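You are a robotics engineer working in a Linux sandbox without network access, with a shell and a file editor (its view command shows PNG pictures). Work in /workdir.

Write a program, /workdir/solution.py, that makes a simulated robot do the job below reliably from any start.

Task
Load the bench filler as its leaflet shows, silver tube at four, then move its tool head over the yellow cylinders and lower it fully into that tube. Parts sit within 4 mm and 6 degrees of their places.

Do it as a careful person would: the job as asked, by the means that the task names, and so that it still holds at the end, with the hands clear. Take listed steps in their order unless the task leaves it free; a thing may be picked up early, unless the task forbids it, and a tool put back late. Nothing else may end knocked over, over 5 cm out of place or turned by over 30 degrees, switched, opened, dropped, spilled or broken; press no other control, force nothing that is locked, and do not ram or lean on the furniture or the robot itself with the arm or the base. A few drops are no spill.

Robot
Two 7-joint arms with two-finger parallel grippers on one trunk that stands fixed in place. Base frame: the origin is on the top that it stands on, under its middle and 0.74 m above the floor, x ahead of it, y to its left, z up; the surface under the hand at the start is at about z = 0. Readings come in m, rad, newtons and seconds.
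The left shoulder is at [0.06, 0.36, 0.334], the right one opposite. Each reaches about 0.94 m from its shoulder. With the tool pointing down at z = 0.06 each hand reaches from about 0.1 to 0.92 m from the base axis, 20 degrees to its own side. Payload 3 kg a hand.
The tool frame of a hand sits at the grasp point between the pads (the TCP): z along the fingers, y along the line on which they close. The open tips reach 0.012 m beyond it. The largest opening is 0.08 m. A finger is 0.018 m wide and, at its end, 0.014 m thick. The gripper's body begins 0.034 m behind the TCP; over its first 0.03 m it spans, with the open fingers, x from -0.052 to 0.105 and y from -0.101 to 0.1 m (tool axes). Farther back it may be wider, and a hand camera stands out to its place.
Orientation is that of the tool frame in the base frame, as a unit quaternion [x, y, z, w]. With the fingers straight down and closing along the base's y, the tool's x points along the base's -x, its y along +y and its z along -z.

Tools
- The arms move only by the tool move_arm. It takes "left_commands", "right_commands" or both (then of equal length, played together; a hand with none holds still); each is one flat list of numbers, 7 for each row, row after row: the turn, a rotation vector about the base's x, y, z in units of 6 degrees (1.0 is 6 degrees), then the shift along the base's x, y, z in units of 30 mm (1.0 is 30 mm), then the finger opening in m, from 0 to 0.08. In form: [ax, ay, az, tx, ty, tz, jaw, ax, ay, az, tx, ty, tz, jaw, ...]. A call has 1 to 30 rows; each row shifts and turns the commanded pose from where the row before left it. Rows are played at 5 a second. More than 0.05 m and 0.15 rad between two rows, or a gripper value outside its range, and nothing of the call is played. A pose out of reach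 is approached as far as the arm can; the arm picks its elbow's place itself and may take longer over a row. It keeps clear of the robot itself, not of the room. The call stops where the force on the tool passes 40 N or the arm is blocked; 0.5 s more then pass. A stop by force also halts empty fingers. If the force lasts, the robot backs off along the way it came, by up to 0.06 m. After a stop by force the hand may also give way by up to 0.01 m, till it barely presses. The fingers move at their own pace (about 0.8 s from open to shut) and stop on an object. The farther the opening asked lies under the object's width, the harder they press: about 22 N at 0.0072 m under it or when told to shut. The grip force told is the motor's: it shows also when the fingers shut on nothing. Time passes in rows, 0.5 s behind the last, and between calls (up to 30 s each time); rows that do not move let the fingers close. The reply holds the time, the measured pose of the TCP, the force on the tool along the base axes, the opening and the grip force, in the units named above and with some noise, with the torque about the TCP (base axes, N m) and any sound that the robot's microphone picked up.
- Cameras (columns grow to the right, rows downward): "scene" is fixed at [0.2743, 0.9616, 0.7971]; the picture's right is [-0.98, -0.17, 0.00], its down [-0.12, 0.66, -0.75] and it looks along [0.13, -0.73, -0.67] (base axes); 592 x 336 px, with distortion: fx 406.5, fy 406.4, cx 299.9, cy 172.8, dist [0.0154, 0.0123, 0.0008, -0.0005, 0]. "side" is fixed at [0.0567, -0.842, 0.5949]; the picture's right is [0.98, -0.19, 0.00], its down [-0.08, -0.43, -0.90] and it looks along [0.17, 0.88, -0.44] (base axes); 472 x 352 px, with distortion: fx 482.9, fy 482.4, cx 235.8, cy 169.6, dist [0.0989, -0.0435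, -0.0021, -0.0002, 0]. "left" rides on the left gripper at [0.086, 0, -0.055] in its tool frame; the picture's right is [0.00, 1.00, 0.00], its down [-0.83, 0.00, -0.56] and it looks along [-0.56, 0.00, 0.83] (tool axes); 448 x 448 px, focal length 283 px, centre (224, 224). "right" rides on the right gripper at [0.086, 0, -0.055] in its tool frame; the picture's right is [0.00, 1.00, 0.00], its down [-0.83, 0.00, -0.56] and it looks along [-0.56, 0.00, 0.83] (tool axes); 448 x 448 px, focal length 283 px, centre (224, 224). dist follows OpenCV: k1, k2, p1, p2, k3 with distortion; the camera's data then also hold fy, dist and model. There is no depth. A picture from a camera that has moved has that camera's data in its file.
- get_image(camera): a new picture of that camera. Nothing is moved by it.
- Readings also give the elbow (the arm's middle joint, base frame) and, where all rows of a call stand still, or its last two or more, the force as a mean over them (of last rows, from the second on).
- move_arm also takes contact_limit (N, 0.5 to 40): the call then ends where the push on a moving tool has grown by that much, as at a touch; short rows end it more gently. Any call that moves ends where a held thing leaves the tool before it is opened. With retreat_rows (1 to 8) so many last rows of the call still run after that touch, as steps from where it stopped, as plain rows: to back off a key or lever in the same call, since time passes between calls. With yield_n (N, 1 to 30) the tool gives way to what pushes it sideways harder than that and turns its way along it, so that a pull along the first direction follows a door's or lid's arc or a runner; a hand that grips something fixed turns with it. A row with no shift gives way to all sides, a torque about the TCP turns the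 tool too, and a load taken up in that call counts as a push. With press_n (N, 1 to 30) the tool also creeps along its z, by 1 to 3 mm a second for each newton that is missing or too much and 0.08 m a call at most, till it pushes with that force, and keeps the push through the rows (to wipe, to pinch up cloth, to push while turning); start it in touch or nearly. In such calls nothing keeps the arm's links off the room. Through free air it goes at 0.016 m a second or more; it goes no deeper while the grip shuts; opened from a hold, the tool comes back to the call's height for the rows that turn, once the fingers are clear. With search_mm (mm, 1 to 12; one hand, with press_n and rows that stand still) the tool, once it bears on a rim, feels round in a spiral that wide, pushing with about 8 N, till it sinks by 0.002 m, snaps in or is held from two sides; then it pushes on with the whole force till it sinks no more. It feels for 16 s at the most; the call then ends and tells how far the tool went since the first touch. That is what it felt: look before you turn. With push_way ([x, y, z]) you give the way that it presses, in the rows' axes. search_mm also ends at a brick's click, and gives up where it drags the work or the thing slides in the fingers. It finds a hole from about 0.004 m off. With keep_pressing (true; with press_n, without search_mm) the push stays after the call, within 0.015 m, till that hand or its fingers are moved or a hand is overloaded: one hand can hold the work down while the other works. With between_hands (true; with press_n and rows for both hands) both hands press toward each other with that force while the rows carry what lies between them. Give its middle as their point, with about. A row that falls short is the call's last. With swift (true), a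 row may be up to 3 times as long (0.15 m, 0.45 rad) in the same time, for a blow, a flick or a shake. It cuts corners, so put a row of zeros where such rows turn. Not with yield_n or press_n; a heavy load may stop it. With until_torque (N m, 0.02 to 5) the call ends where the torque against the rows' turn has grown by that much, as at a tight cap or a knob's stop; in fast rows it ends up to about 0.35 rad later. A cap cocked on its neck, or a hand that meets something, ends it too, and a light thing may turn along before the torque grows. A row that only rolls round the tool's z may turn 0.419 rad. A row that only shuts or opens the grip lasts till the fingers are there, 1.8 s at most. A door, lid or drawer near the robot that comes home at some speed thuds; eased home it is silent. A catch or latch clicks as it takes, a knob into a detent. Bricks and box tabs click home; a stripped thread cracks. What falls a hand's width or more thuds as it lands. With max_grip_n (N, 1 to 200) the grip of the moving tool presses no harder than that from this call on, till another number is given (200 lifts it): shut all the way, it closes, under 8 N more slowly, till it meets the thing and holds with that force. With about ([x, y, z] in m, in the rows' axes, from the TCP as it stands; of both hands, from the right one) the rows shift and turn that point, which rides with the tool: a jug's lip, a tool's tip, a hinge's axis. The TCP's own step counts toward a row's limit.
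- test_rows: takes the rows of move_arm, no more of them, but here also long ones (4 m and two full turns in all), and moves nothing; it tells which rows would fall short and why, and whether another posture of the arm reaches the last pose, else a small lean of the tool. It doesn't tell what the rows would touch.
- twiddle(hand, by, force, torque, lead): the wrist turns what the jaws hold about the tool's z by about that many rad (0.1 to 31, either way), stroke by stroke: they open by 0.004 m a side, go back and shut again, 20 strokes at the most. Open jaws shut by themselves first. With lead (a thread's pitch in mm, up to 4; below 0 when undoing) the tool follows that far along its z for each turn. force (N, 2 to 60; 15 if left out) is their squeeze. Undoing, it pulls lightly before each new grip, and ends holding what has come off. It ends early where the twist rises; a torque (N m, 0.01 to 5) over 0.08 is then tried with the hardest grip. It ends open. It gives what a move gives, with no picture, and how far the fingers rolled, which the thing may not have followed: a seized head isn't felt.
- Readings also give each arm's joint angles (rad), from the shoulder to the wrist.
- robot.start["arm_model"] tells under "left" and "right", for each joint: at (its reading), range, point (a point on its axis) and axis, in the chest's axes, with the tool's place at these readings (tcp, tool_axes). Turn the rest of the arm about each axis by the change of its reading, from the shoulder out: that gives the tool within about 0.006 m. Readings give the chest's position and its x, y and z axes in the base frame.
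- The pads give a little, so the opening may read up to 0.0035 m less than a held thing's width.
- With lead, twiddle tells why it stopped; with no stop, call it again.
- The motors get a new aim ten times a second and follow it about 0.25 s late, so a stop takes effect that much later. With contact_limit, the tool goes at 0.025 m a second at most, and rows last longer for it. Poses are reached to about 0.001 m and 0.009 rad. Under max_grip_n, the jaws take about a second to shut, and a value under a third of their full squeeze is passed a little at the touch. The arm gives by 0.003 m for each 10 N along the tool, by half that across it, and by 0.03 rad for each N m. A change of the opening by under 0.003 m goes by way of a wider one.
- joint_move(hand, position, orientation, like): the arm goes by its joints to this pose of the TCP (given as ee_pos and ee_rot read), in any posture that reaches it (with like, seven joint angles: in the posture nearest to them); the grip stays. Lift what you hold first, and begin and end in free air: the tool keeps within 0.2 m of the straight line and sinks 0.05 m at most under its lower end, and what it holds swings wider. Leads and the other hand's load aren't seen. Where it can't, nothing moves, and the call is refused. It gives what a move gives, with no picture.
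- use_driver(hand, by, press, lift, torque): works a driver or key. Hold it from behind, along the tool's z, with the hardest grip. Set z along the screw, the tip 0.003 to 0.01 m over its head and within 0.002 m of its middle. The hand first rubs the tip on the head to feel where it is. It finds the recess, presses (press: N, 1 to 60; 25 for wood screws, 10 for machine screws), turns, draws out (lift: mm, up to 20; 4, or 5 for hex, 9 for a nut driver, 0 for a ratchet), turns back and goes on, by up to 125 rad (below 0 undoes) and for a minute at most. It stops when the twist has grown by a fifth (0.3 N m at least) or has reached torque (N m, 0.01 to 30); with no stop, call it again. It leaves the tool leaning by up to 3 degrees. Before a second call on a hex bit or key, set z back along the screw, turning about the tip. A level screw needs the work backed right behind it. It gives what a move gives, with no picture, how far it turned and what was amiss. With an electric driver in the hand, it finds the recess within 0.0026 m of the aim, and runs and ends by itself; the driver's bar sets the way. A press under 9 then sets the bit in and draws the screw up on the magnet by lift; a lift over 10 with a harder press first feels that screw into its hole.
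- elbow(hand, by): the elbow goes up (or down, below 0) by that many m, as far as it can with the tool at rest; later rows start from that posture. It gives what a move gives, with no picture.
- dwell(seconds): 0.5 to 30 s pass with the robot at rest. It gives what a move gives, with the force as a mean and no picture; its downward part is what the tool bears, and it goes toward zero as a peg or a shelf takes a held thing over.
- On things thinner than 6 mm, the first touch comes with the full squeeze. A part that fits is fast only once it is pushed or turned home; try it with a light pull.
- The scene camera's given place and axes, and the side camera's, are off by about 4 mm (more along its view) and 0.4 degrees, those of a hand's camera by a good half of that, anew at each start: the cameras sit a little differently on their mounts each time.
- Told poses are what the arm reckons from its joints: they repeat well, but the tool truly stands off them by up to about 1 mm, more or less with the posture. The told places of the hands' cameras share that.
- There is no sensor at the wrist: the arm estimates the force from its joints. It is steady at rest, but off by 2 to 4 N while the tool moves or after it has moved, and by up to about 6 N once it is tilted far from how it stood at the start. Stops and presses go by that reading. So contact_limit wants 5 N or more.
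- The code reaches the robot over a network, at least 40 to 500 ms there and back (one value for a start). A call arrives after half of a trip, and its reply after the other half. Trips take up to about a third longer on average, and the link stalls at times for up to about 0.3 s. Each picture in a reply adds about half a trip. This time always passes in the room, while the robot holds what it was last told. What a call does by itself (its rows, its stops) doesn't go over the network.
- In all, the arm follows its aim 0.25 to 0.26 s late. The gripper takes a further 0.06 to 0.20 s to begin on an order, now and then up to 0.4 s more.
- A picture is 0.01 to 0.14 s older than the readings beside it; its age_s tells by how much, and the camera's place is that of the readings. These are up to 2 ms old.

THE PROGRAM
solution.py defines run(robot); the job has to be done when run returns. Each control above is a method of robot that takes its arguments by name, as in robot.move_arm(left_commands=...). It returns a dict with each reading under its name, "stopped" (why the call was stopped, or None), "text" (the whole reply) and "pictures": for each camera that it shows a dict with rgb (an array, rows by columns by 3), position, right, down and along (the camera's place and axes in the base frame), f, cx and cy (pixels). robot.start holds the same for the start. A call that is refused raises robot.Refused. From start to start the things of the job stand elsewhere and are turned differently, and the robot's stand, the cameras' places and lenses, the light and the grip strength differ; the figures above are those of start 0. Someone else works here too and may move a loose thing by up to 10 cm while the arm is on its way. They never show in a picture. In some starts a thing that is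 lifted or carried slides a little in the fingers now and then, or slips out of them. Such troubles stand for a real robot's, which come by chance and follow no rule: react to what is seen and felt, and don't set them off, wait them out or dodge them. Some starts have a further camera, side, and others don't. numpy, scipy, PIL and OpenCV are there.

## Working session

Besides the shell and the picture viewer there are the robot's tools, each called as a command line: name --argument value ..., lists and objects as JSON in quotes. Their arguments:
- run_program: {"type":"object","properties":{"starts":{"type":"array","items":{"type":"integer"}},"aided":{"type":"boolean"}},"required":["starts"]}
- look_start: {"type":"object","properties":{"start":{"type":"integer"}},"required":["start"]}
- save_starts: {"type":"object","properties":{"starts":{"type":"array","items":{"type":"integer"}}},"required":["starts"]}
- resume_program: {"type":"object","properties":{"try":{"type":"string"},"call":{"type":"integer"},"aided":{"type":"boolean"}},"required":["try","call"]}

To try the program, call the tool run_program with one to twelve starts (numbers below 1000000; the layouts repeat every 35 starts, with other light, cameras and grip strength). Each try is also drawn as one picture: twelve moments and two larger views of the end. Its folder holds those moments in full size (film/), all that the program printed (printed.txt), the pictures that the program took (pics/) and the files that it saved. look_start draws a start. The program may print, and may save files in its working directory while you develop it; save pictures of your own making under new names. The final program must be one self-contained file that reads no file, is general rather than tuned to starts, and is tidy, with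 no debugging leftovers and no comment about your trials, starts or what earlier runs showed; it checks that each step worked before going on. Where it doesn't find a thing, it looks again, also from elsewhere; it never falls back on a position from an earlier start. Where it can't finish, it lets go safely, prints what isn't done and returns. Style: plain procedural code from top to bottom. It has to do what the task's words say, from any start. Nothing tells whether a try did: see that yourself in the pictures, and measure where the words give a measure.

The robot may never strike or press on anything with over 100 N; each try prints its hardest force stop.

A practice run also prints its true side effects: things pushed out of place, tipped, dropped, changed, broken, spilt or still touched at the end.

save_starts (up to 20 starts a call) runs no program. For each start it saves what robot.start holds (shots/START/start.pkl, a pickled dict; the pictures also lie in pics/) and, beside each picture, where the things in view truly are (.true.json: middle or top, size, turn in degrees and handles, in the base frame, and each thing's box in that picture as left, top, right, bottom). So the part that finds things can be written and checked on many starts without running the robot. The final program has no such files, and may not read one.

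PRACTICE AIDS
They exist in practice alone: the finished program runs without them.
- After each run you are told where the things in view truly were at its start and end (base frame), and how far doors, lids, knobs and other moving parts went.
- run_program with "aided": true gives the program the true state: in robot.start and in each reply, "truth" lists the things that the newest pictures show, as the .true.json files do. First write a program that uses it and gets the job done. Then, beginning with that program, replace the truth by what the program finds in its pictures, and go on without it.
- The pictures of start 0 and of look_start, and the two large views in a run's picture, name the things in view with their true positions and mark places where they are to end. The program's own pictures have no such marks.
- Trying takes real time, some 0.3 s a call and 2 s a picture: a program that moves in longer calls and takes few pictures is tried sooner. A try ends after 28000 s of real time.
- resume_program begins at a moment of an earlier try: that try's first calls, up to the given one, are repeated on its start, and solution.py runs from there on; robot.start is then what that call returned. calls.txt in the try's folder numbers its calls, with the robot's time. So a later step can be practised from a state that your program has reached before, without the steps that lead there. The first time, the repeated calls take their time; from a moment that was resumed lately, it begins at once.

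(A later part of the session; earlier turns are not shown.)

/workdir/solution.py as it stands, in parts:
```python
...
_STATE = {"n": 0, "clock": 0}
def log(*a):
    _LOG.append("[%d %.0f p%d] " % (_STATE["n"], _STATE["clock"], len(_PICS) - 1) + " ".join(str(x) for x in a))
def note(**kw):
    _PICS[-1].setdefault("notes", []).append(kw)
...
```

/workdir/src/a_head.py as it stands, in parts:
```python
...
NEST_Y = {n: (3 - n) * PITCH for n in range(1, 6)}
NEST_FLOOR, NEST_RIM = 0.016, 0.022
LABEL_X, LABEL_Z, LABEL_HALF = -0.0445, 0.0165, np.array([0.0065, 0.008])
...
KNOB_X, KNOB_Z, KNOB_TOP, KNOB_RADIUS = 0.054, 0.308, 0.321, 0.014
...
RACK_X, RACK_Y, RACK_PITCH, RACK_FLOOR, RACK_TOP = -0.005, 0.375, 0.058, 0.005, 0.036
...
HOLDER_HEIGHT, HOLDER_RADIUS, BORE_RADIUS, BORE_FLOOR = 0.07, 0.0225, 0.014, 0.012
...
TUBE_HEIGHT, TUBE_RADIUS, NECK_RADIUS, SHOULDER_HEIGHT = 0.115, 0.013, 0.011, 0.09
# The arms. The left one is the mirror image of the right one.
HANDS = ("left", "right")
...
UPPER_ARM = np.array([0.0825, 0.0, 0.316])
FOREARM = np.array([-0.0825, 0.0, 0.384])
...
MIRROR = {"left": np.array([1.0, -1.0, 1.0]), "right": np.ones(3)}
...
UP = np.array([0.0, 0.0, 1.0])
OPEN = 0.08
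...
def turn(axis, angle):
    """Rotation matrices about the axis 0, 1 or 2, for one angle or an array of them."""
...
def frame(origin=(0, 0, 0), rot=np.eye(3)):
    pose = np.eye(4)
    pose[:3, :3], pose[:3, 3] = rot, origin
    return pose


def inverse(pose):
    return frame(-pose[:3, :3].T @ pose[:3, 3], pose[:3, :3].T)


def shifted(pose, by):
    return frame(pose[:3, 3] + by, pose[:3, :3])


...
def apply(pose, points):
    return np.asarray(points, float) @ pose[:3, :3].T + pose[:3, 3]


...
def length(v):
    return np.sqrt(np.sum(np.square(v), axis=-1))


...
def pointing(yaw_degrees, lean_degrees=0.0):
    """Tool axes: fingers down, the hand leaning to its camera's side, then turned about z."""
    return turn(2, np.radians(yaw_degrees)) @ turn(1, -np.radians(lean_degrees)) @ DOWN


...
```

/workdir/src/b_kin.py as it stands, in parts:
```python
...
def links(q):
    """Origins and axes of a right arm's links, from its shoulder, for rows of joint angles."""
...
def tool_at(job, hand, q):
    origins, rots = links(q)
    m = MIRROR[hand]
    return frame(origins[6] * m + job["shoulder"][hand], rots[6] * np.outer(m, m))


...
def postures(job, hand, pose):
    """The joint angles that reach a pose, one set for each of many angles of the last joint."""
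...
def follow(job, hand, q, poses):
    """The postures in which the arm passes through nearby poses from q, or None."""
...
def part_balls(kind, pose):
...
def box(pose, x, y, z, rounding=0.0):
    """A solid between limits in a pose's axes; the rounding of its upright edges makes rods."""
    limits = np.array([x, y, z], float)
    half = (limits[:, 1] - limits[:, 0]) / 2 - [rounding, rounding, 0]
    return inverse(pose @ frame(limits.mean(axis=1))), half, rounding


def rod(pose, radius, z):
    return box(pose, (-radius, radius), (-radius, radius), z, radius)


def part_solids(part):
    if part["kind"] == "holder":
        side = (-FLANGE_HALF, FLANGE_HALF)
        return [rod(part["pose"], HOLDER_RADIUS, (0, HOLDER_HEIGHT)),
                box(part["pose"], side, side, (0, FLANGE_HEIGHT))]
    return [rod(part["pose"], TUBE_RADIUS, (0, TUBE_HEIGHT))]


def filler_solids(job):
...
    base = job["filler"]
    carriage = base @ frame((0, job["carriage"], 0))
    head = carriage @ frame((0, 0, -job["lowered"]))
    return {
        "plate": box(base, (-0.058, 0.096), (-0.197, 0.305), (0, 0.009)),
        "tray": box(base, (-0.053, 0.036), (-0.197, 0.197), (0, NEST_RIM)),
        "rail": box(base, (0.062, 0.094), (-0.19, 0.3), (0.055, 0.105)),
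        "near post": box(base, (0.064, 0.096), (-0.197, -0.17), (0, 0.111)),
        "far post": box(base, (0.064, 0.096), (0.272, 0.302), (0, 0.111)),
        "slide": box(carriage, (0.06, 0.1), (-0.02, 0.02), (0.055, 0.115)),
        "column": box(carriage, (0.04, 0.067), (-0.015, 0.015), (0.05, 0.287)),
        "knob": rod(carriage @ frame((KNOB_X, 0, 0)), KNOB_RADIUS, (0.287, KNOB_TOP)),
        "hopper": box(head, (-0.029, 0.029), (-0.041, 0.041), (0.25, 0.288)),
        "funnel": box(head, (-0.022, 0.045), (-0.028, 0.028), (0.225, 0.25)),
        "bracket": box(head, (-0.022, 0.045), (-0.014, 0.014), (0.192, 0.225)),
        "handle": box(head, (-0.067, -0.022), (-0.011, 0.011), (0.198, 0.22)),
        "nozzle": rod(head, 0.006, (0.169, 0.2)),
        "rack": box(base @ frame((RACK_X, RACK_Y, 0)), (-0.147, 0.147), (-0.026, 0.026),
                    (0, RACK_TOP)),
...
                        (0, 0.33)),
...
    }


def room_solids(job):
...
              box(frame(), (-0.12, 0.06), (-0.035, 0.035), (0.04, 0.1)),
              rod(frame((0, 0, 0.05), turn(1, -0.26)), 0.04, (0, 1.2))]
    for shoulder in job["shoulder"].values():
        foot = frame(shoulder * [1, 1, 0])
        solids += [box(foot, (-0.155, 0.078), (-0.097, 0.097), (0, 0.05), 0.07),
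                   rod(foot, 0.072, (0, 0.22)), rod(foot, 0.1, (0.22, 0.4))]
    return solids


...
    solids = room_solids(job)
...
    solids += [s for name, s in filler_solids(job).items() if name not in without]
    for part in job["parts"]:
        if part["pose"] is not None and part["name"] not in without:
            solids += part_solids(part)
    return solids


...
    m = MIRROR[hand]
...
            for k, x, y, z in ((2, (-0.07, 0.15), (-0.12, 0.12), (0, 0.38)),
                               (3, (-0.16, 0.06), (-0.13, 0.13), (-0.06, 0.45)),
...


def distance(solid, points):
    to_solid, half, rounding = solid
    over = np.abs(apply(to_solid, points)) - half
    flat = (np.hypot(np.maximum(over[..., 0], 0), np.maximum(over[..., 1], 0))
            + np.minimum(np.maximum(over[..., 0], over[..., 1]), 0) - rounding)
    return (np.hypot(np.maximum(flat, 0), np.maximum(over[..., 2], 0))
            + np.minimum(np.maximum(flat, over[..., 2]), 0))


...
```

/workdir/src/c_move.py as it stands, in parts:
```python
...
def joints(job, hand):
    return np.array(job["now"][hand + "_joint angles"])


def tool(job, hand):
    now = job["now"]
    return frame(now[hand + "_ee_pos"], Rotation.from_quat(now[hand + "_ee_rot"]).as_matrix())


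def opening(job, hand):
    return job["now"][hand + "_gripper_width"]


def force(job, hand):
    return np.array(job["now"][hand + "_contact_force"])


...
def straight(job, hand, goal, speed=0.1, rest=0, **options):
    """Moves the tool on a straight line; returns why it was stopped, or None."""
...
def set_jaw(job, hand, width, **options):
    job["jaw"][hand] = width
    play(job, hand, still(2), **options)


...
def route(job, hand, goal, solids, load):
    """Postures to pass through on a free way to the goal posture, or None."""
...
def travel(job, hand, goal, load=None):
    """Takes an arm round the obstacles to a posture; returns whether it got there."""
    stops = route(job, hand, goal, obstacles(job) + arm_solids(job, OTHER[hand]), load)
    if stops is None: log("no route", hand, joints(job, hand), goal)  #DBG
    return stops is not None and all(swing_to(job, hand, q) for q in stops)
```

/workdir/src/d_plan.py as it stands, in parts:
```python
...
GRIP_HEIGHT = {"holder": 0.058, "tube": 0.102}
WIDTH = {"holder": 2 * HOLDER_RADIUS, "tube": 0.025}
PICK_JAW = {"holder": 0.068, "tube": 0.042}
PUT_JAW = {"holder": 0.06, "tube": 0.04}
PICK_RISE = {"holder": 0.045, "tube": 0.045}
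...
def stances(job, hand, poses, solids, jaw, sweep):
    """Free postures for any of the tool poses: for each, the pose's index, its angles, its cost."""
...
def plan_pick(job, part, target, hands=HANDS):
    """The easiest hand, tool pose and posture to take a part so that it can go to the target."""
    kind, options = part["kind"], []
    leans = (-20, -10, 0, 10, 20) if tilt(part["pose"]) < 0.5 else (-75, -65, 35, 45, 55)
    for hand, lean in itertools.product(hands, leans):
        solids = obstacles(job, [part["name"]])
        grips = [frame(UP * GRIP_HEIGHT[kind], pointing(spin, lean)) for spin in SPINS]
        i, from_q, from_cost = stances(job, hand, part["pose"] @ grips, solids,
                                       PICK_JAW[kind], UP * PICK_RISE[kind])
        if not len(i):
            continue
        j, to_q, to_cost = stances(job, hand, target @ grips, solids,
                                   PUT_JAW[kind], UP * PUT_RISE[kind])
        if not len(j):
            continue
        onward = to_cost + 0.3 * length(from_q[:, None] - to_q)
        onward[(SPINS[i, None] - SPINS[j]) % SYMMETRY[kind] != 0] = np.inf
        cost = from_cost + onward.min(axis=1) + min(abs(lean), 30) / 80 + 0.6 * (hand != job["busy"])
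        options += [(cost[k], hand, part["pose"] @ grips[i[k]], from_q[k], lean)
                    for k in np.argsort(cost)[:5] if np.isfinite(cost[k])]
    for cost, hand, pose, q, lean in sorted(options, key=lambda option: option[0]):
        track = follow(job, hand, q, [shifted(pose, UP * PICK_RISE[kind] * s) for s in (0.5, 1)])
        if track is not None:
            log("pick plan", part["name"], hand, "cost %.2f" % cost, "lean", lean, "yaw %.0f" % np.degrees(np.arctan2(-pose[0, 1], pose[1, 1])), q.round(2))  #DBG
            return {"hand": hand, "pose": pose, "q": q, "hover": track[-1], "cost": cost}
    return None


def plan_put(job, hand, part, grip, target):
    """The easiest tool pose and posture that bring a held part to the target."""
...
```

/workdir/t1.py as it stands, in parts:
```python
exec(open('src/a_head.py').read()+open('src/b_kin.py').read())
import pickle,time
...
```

View /workdir/v/a.png

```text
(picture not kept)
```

```bash
cd /workdir && python - <<'EOF'
import re
s=open('src/b_kin.py').read()
old=s[s.index('def obstacles'):s.index('def distance')]
new='''def obstacles(job, without=()):
    """All that stands on the table, but for the named pieces and parts."""
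    solids = room_solids(job)
    if job["filler"] is None:
        return solids + [box(frame(), (0.2, 1), (-1, 1), (0, KNOB_TOP))]
    solids += [s for name, s in filler_solids(job).items() if name not in without]
    for part in job["parts"]:
        if part["pose"] is not None and part["name"] not in without:
            solids += part_solids(part)
    return solids


def arm_solids(job, hand):
    origins, rots = links(joints(job, hand))
    m = MIRROR[hand]
    return [box(frame(origins[k] * m + job["shoulder"][hand], rots[k] * np.outer(m, m)), x, y, z)
            for k, x, y, z in ((2, (-0.07, 0.15), (-0.12, 0.12), (0, 0.38)),
                               (3, (-0.16, 0.06), (-0.13, 0.13), (-0.06, 0.45)),
                               (6, (-0.07, 0.12), (-0.11, 0.11), (-0.3, 0.02)))]


'''
s=s.replace(old,new)
old=s[s.index('def room_solids'):s.index('    for shoulder in job["shoulder"].values()')]
new='''def room_solids(job):
    """The robot's own mast and the feet of its arms."""
    solids = [rod(frame(), 0.05, (0, 0.09)),
              box(frame(), (-0.12, 0.06), (-0.035, 0.035), (0.04, 0.1)),
              rod(frame((0, 0, 0.05), turn(1, -0.26)), 0.04, (0, 1.2))]
'''
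s=s.replace(old,new)
s=s.replace('''                    (0, RACK_TOP)),
    }''','''                    (0, RACK_TOP)),
        "leaflets": box(base @ frame((0.135, 0, 0), turn(1, 0.63)), (0, 0.2), (-1.1, 0.115),
                        (0, 0.33)),
        "test plate": box(base, (0.085, 0.2), (-1.1, -0.43), (0, 0.05)),
        "wall": box(base, (0.41, 0.6), (-1.5, 1.5), (0, 1.5)),
    }''').replace('"""The filler with its rack, by name."""','"""The filler and what is fixed round it, by name."""')
open('src/b_kin.py','w').write(s)
s=open('src/c_move.py').read()
s=s.replace('route(job, hand, goal, obstacles(job, hand), load)','route(job, hand, goal, obstacles(job) + arm_solids(job, OTHER[hand]), load)')
open('src/c_move.py','w').write(s)
s=open('src/d_plan.py').read()
s=s.replace('obstacles(job, hand, [','obstacles(job, [').replace('"tube": 2 * NECK_RADIUS}','"tube": 0.025}')
s=s.replace('+ min(abs(lean), 30) / 80','+ min(abs(lean), 30) / 80 + 0.6 * (hand != job["busy"])')
open('src/d_plan.py','w').write(s)
s=open('src/a_head.py').read()
s=s.replace('HANDS = ("left", "right")\n','HANDS = ("left", "right")\nOTHER = {"left": "right", "right": "left"}\nPARKED = np.array([-0.7, -0.5, 0.0, 1.9, 0.0, 1.74, 0.0])\n')
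open('src/a_head.py','w').write(s)
EOF
cat > src/exp3.py <<'EOF'
def things(r): return r['truth']['things'] if isinstance(r['truth'],dict) else r['truth']
def tpose(t):
    return frame([*t['centre'][:2],t['centre'][2]-t['size'][2]/2],turn(2,np.radians(t['yaw'])))
def snap(job,hand,tag):
    r=job['robot'].get_image(camera=hand); note(tag=tag); return r
def nearest(r,name,p):
    T=[t for t in things(r) if name in t['name']]
    t=min(T,key=lambda t:length(np.array(t['centre'])-p)); log('truth',[v for k,v in t.items() if k not in('box','size')]); return t
def use(job,hand):
    o=OTHER[hand]
    if np.abs(joints(job,o)-PARKED).max()>0.3: assert travel(job,o,PARKED)
    job['busy']=hand
def view_pose(job,hand,point,reach,yaw,lean):
    rot=pointing(yaw,lean); cam=job['camera'][hand]
    return frame(point-rot@(cam[:3,3]+reach*cam[:3,2]),rot)
def look_at(job,hand,point,reach,yaws,leans,tag):
    use(job,hand)
    poses=[view_pose(job,hand,np.array(point),reach,y,l) for y in yaws for l in leans]
    i,q,c=stances(job,hand,poses,obstacles(job),OPEN,None)
    for k in np.argsort(c+0.3*length(q-joints(job,hand)))[:2]:
        if travel(job,hand,q[k]): log('look',tag,yaws[i[k]//len(leans)],leans[i[k]%len(leans)],c[k]); return snap(job,hand,tag)
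    log('no view',tag)
def carry(job,part,target):
    kind=part['kind']; name=part['tn']
    for attempt in range(4):
        plan=plan_pick(job,part,target)
        if plan is None: log('NOPLAN'); print('noplan',part['name']); return False
        hand=plan['hand']; use(job,hand); set_jaw(job,hand,PICK_JAW[kind])
        if not travel(job,hand,plan['hover']): print('notravel'); continue
        r=snap(job,hand,'hover '+kind); t=nearest(r,name,part['pose'][:3,3]+UP*.04); P=tpose(t)
        if t['tilt']>8: print('tilted',t); return False
        if length(P[:3,3]-part['pose'][:3,3])>0.003:
            print('MOVED',part['name'],part['pose'][:3,3],P[:3,3],_STATE['n']); part['pose']=P; continue
        if straight(job,hand,plan['pose'],0.06): print('stop down')
        set_jaw(job,hand,0); r=snap(job,hand,'shut '+kind); t=nearest(r,name,part['pose'][:3,3]+UP*.04); log('w',opening(job,hand),force(job,hand))
        grip=inverse(tool(job,hand))@tpose(t); part['pose']=None; g0=grip
        lost=straight(job,hand,shifted(plan['pose'],UP*PICK_RISE[kind]),0.06)
        if not lost:
            put,qb=plan_put(job,hand,part,grip,target)
            q=follow(job,hand,qb,[shifted(put,UP*(0.02 if kind=='holder' else 0.075))])[-1]
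            lost=not travel(job,hand,q,load=part_balls(kind,grip))
        r=snap(job,hand,'over '+kind); t=nearest(r,name,tool(job,hand)[:3,3]-UP*.03)
        if lost or opening(job,hand)<0.015:
            print('LOST',part['name'],_STATE['n'],tool(job,hand)[:3,3],job['now']['stopped'],t['centre'],t['tilt'])
            set_jaw(job,hand,OPEN); part['pose']=tpose(t)
            for reach,yaws in ((0.4,[0,-30,30]),(0.25,[60,90,120,-60,-90,-120]),(0.2,[0,-30,30])):
                r=look_at(job,hand,t['centre'],reach,yaws,[-25,-10],'lost '+kind) or r
            t=nearest(r,name,np.array(t['centre'])); part['pose']=tpose(t)
            if t['tilt']>8: return False
            continue
        grip=inverse(tool(job,hand))@tpose(t)
        if length(grip[:3,3]-g0[:3,3])>0.002 or t['tilt']>2: print('SLID',part['name'],_STATE['n'],(1000*(grip[:3,3]-g0[:3,3])).round(1),t['tilt'])
        d=target[:3,3]-tpose(t)[:3,3]
        if length(d[:2])>0.0012: straight(job,hand,shifted(job['aim'][hand],d*[1,1,0]))
        z0=tool(job,hand)[2,3]+d[2]
        straight(job,hand,shifted(job['aim'][hand],UP*(d[2]-0.006)),0.025,contact_limit=6); log('down',1000*(tool(job,hand)[2,3]-z0),force(job,hand))
        r=snap(job,hand,'down '+kind); t=nearest(r,name,target[:3,3]+UP*.04)
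        set_jaw(job,hand,PUT_JAW[kind]); straight(job,hand,shifted(tool(job,hand),UP*0.04))
        r=snap(job,hand,'left '+kind); t=nearest(r,name,target[:3,3]+UP*.04); part['pose']=tpose(t)
        if length(part['pose'][:3,3]-target[:3,3])>0.002 or t['tilt']>2: print('BAD',part['name'],t['centre'],t['tilt'])
        return True
def run(robot):
    d=robot.start
    job=dict(robot=robot,now=d,shoulder={h:np.array(d['arm_model'][h]['point'][0])+d['chest position'] for h in HANDS},range=np.array(d['arm_model']['left']['range']),filler=None,carriage=0.255,lowered=0,parts=[],jaw=dict(left=.08,right=.08),random=np.random.default_rng(0),busy=None)
    job['aim']={h:tool(job,h) for h in HANDS}
    job['camera']={h:inverse(tool(job,h))@frame(p['position'],np.column_stack([p['right'],p['down'],p['along']])) for h in HANDS for p in [d['pictures'][h]]}
    for h in HANDS:
        T=tool(job,h); straight(job,h,shifted(T,UP*max(0.01,0.4-T[2,3])),0.2)
    R=[look_at(job,'left',(0.33,0.3,0),0.55,[0],[-25],'survey')]
    y0=[t for t in things(R[0])+things(d) if 'carriage' in t['name']][0]['centre'][1]
    job['filler']=frame((0.36,y0-0.255,0)); row=apply(job['filler'],(LABEL_X,0,LABEL_Z))
    for h in HANDS:
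        s=1 if h=='right' else -1
        for reach,yaws,leans in ((0.24,[0],[-10]),(0.42,[s*60,s*45],[-25]),(0.24,[s*90,s*80],[-25,-20]),(0.24,[180,s*165,s*150],[-30,-25])):
            look_at(job,h,row,reach,yaws,leans,'cal')
    R.append(look_at(job,'right',(0.25,0.05,0),0.5,[0,30,60],[-25],'survey'))
    R.append(look_at(job,'right',(0.33,-0.15,0),0.5,[0,30,60],[-25],'survey'))
    T={(t['name'],tuple(t['centre'])):t for t in things(R[-1])}
    H=sorted([t for t in T.values() if 'yellow cyl' in t['name']],key=lambda t:length(np.array(t['centre'])-row))
    for i,t in enumerate(H): job['parts'].append(dict(name='h%d'%i,kind='holder',pose=tpose(t),tn='yellow cyl'))
    for i in range(5): job['parts'].append(dict(name='t%d'%i,kind='tube',pose=frame((0.239+0.058*i,y0+0.12,0.005)),tn='silver tube' if i==1 else 'black tube'))
    nest=lambda n,z:job['filler']@frame((0,NEST_Y[n],z))
    for n in range(len(H)): carry(job,job['parts'][n],nest(n+1,NEST_FLOOR))
    look_at(job,'left',nest(3,0.05)[:3,3],0.33,[0],[-10,-20],'row')
    look_at(job,'left',(0.355,y0+0.12,0.07),0.4,[0],[-25],'rack')
    look_at(job,'left',(0.355,y0+0.12,0.07),0.26,[-90,-75,-60],[0,-10,10],'rack')
    for n,i in enumerate((2,3,4,1,0)): carry(job,job['parts'][len(H)+i],nest(n+1,NEST_FLOOR+BORE_FLOOR))
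    look_at(job,'left',nest(3,0.08)[:3,3],0.28,[0],[0,-10],'row')
    look_at(job,'left',(0.38,y0,0.26),0.22,[0],[0,-10],'carriage')
    hand='left'
    K=frame((0.414,y0,0.309),pointing(0)); set_jaw(job,hand,0.06)
    assert travel(job,hand,postures(job,hand,shifted(K,UP*0.05))[0]); snap(job,hand,'knob')
    straight(job,hand,K,0.06); set_jaw(job,hand,0); log('knob',opening(job,hand),force(job,hand))
    G=shifted(K,(0,-0.331,0)); straight(job,hand,G,0.08); log('slid',force(job,hand))
    set_jaw(job,hand,0.06); straight(job,hand,shifted(G,UP*.05)); r=snap(job,hand,'knob'); nearest(r,'carriage',G[:3,3])
    job['carriage']=-0.076; set_jaw(job,hand,OPEN)
    look_at(job,'left',nest(4,0.2)[:3,3],0.24,[0,-20],[10,20,0],'head')
    best=[]
    for hand in HANDS:
        poses=[frame((0.305,y0-0.331,0.22),pointing(yaw,lean))@frame((0,0,-0.014)) for yaw in range(0,360,15) for lean in (-35,-25,-15,0,15,25,35)]
        i,q,c=stances(job,hand,poses,obstacles(job,['handle']),0,UP*0.03)
        if len(i): k=np.argmin(c); best.append((c[k],hand,poses[i[k]],q[k])); log(hand,c[k],i[k]//7*15,i[k]%7)
    c,hand,G,q=min(best,key=lambda b:b[0]); use(job,hand); set_jaw(job,hand,0)
    assert travel(job,hand,follow(job,hand,q,[shifted(G,UP*0.03)])[-1]); snap(job,hand,'handle')
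    straight(job,hand,shifted(G,-UP*0.055),0.025,contact_limit=12); log('pressed',G[2,3]-tool(job,hand)[2,3],force(job,hand))
    straight(job,hand,shifted(G,UP*0.03)); job['lowered']=0.04; set_jaw(job,hand,OPEN)
    look_at(job,hand,nest(4,0.18)[:3,3],0.24,[0,-20,20],[10,20,0],'head')
    travel(job,hand,PARKED)
EOF
cat src/{a_head,b_kin,c_move,d_plan,exp3,dbg}.py > solution.py; python -c "
import solution as S,numpy as np
job=dict(shoulder={'left':np.array([.06,.36,.334])})
print(S.tool_at(job,'left',S.PARKED), S.links(S.PARKED)[0][3])
"
```

```text
[[-0.7648 -0.6442  0.0012  0.3458]
 [-0.6442  0.7648  0.001   0.6007]
 [-0.0016 -0.     -1.      0.5906]
 [ 0.      0.      0.      1.    ]] [-0.0605  0.051   0.3169]
```

run_program --starts '[0,1]' --aided true

```text
start 0: the program ran to its end; ended at 469 s after 251 calls; force stops 0; side effects: none; picture: runs/012_start0/film.png
truly, at the start (base frame, m): small yellow cylinder middle [0.234, -0.029, 0.035], turned -133.0 degrees; short black tube middle [0.239, 0.52, 0.063], turned -90.0 degrees; small yellow cylinder middle [0.166, -0.184, 0.035], turned -36.0 degrees; short black tube middle [0.471, 0.52, 0.063], turned -90.0 degrees; small yellow cylinder middle [0.348, -0.165, 0.035], turned -67.0 degrees; short black tube middle [0.355, 0.52, 0.063], turned -90.0 degrees; small yellow cylinder middle [0.333, -0.257, 0.035], turned 77.0 degrees; short silver tube middle [0.297, 0.52, 0.063], turned -90.0 degrees; small yellow cylinder middle [0.432, -0.17, 0.035], turned -88.0 degrees; short black tube middle [0.413, 0.52, 0.063], turned -90.0 degrees; filler carriage middle [0.415, 0.4, 0.182], slid to 0.0 (shut 0.0, open 0.407); filler tool head middle [0.361, 0.4, 0.249], slid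 to 0.0 (shut 0.0, open 0.04); yellow hose plug middle [0.375, -0.34, 0.008], turned -90.0 degrees; yellow hose plug middle [0.375, -0.42, 0.008], turned -90.0 degrees; blue hose plug middle [0.375, -0.48, 0.008], turned -90.0 degrees; yellow air hose middle [0.27, -0.38, 0.003]
truly, at the end (base frame, m): small yellow cylinder middle [0.36, 0.297, 0.051], turned -1.0 degrees; short black tube middle [0.359, -0.006, 0.086], turned 180.0 degrees; small yellow cylinder middle [0.36, 0.069, 0.051], turned 0.0 degrees; short black tube middle [0.36, 0.146, 0.086], turned -167.0 degrees; small yellow cylinder middle [0.36, 0.221, 0.051], turned 0.0 degrees; short black tube middle [0.359, 0.298, 0.086], turned -165.0 degrees; small yellow cylinder middle [0.359, -0.007, 0.051], turned 90.0 degrees; short silver tube middle [0.36, 0.07, 0.086], turned -178.0 degrees; small yellow cylinder middle [0.36, 0.146, 0.051], turned 0.0 degrees; short black tube middle [0.359, 0.221, 0.086], turned -165.0 degrees
truly, parts that move: filler carriage slides from 0 (shut) to 407 (open) mm: 0 at the start, 0 to 331.4 on the way, 331.1 at the end; filler tool head slides from 0 (shut) to 40 (open) mm: 0 at the start, 0 to 40 on the way, 40 at the end
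MOVED h0 [ 0.234 -0.029  0.   ] [0.242 0.023 0.   ] 31
SLID t1 186 [-1.5 -0.1  3. ] 1
LOST t0 202 [0.2388 0.5198 0.1521] stopped (left hand): the held thing left the tool; the commanded pose is now the measured one [0.239, 0.52, 0.063] 0

start 1: the program ran to its end; ended at 391 s after 249 calls; force stops 0; side effects: none; picture: runs/012_start1/film.png
truly, at the start (base frame, m): small yellow cylinder middle [0.178, -0.073, 0.035], turned 80.0 degrees; short black tube middle [0.239, 0.57, 0.063], turned -90.0 degrees; small yellow cylinder middle [0.229, -0.179, 0.035], turned 109.0 degrees; short black tube middle [0.471, 0.57, 0.063], turned -90.0 degrees; small yellow cylinder middle [0.241, 0.051, 0.035], turned -131.0 degrees; short black tube middle [0.355, 0.57, 0.063], turned -90.0 degrees; small yellow cylinder middle [0.388, -0.211, 0.035], turned -164.0 degrees; short silver tube middle [0.297, 0.57, 0.063], turned -90.0 degrees; small yellow cylinder middle [0.348, -0.08, 0.035], turned 39.0 degrees; short black tube middle [0.413, 0.57, 0.063], turned -90.0 degrees; filler tool head middle [0.361, 0.45, 0.249], slid to 0.0 (shut 0.0, open 0.04); filler carriage middle [0.415, 0.45, 0.182], slid to 0.0 (shut 0.0, open 0.407); yellow hose plug middle [0.375, -0.37, 0.008], turned -90.0 degrees; yellow hose plug middle [0.375, -0.29, 0.008], turned -90.0 degrees; blue hose plug middle [0.375, -0.43, 0.008], turned -90.0 degrees; hose chart middle [0.624, -0.54, 0.133], turned -90.0 degrees
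truly, at the end (base frame, m): small yellow cylinder middle [0.361, 0.196, 0.051], turned -180.0 degrees; short black tube middle [0.36, 0.043, 0.086], turned -178.0 degrees; small yellow cylinder middle [0.36, 0.119, 0.051], turned -179.0 degrees; short black tube middle [0.36, 0.196, 0.086], turned -150.0 degrees; small yellow cylinder middle [0.36, 0.348, 0.051], turned 179.0 degrees; short black tube middle [0.36, 0.347, 0.086], turned 180.0 degrees; small yellow cylinder middle [0.36, 0.043, 0.051], turned -180.0 degrees; short silver tube middle [0.361, 0.119, 0.086], turned -95.0 degrees; small yellow cylinder middle [0.361, 0.272, 0.051], turned 90.0 degrees; short black tube middle [0.36, 0.271, 0.086], turned -165.0 degrees
truly, parts that move: filler tool head slides from 0 (shut) to 40 (open) mm: 0 at the start, 0 to 40 on the way, 40 at the end; filler carriage slides from 0 (shut) to 407 (open) mm: 0 at the start, 0 to 331.7 on the way, 331 at the end
SLID h3 89 [-3.7  0.8  1.4] 1
LOST t1 181 [0.2971 0.5701 0.1522] stopped (left hand): the held thing left the tool; the commanded pose is now the measured one [0.296, 0.569, 0.063] 0
SLID t1 198 [-1.5 -0.5  1.6] 0
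SLID t0 215 [-2.4 -0.3  1.9] 2
```

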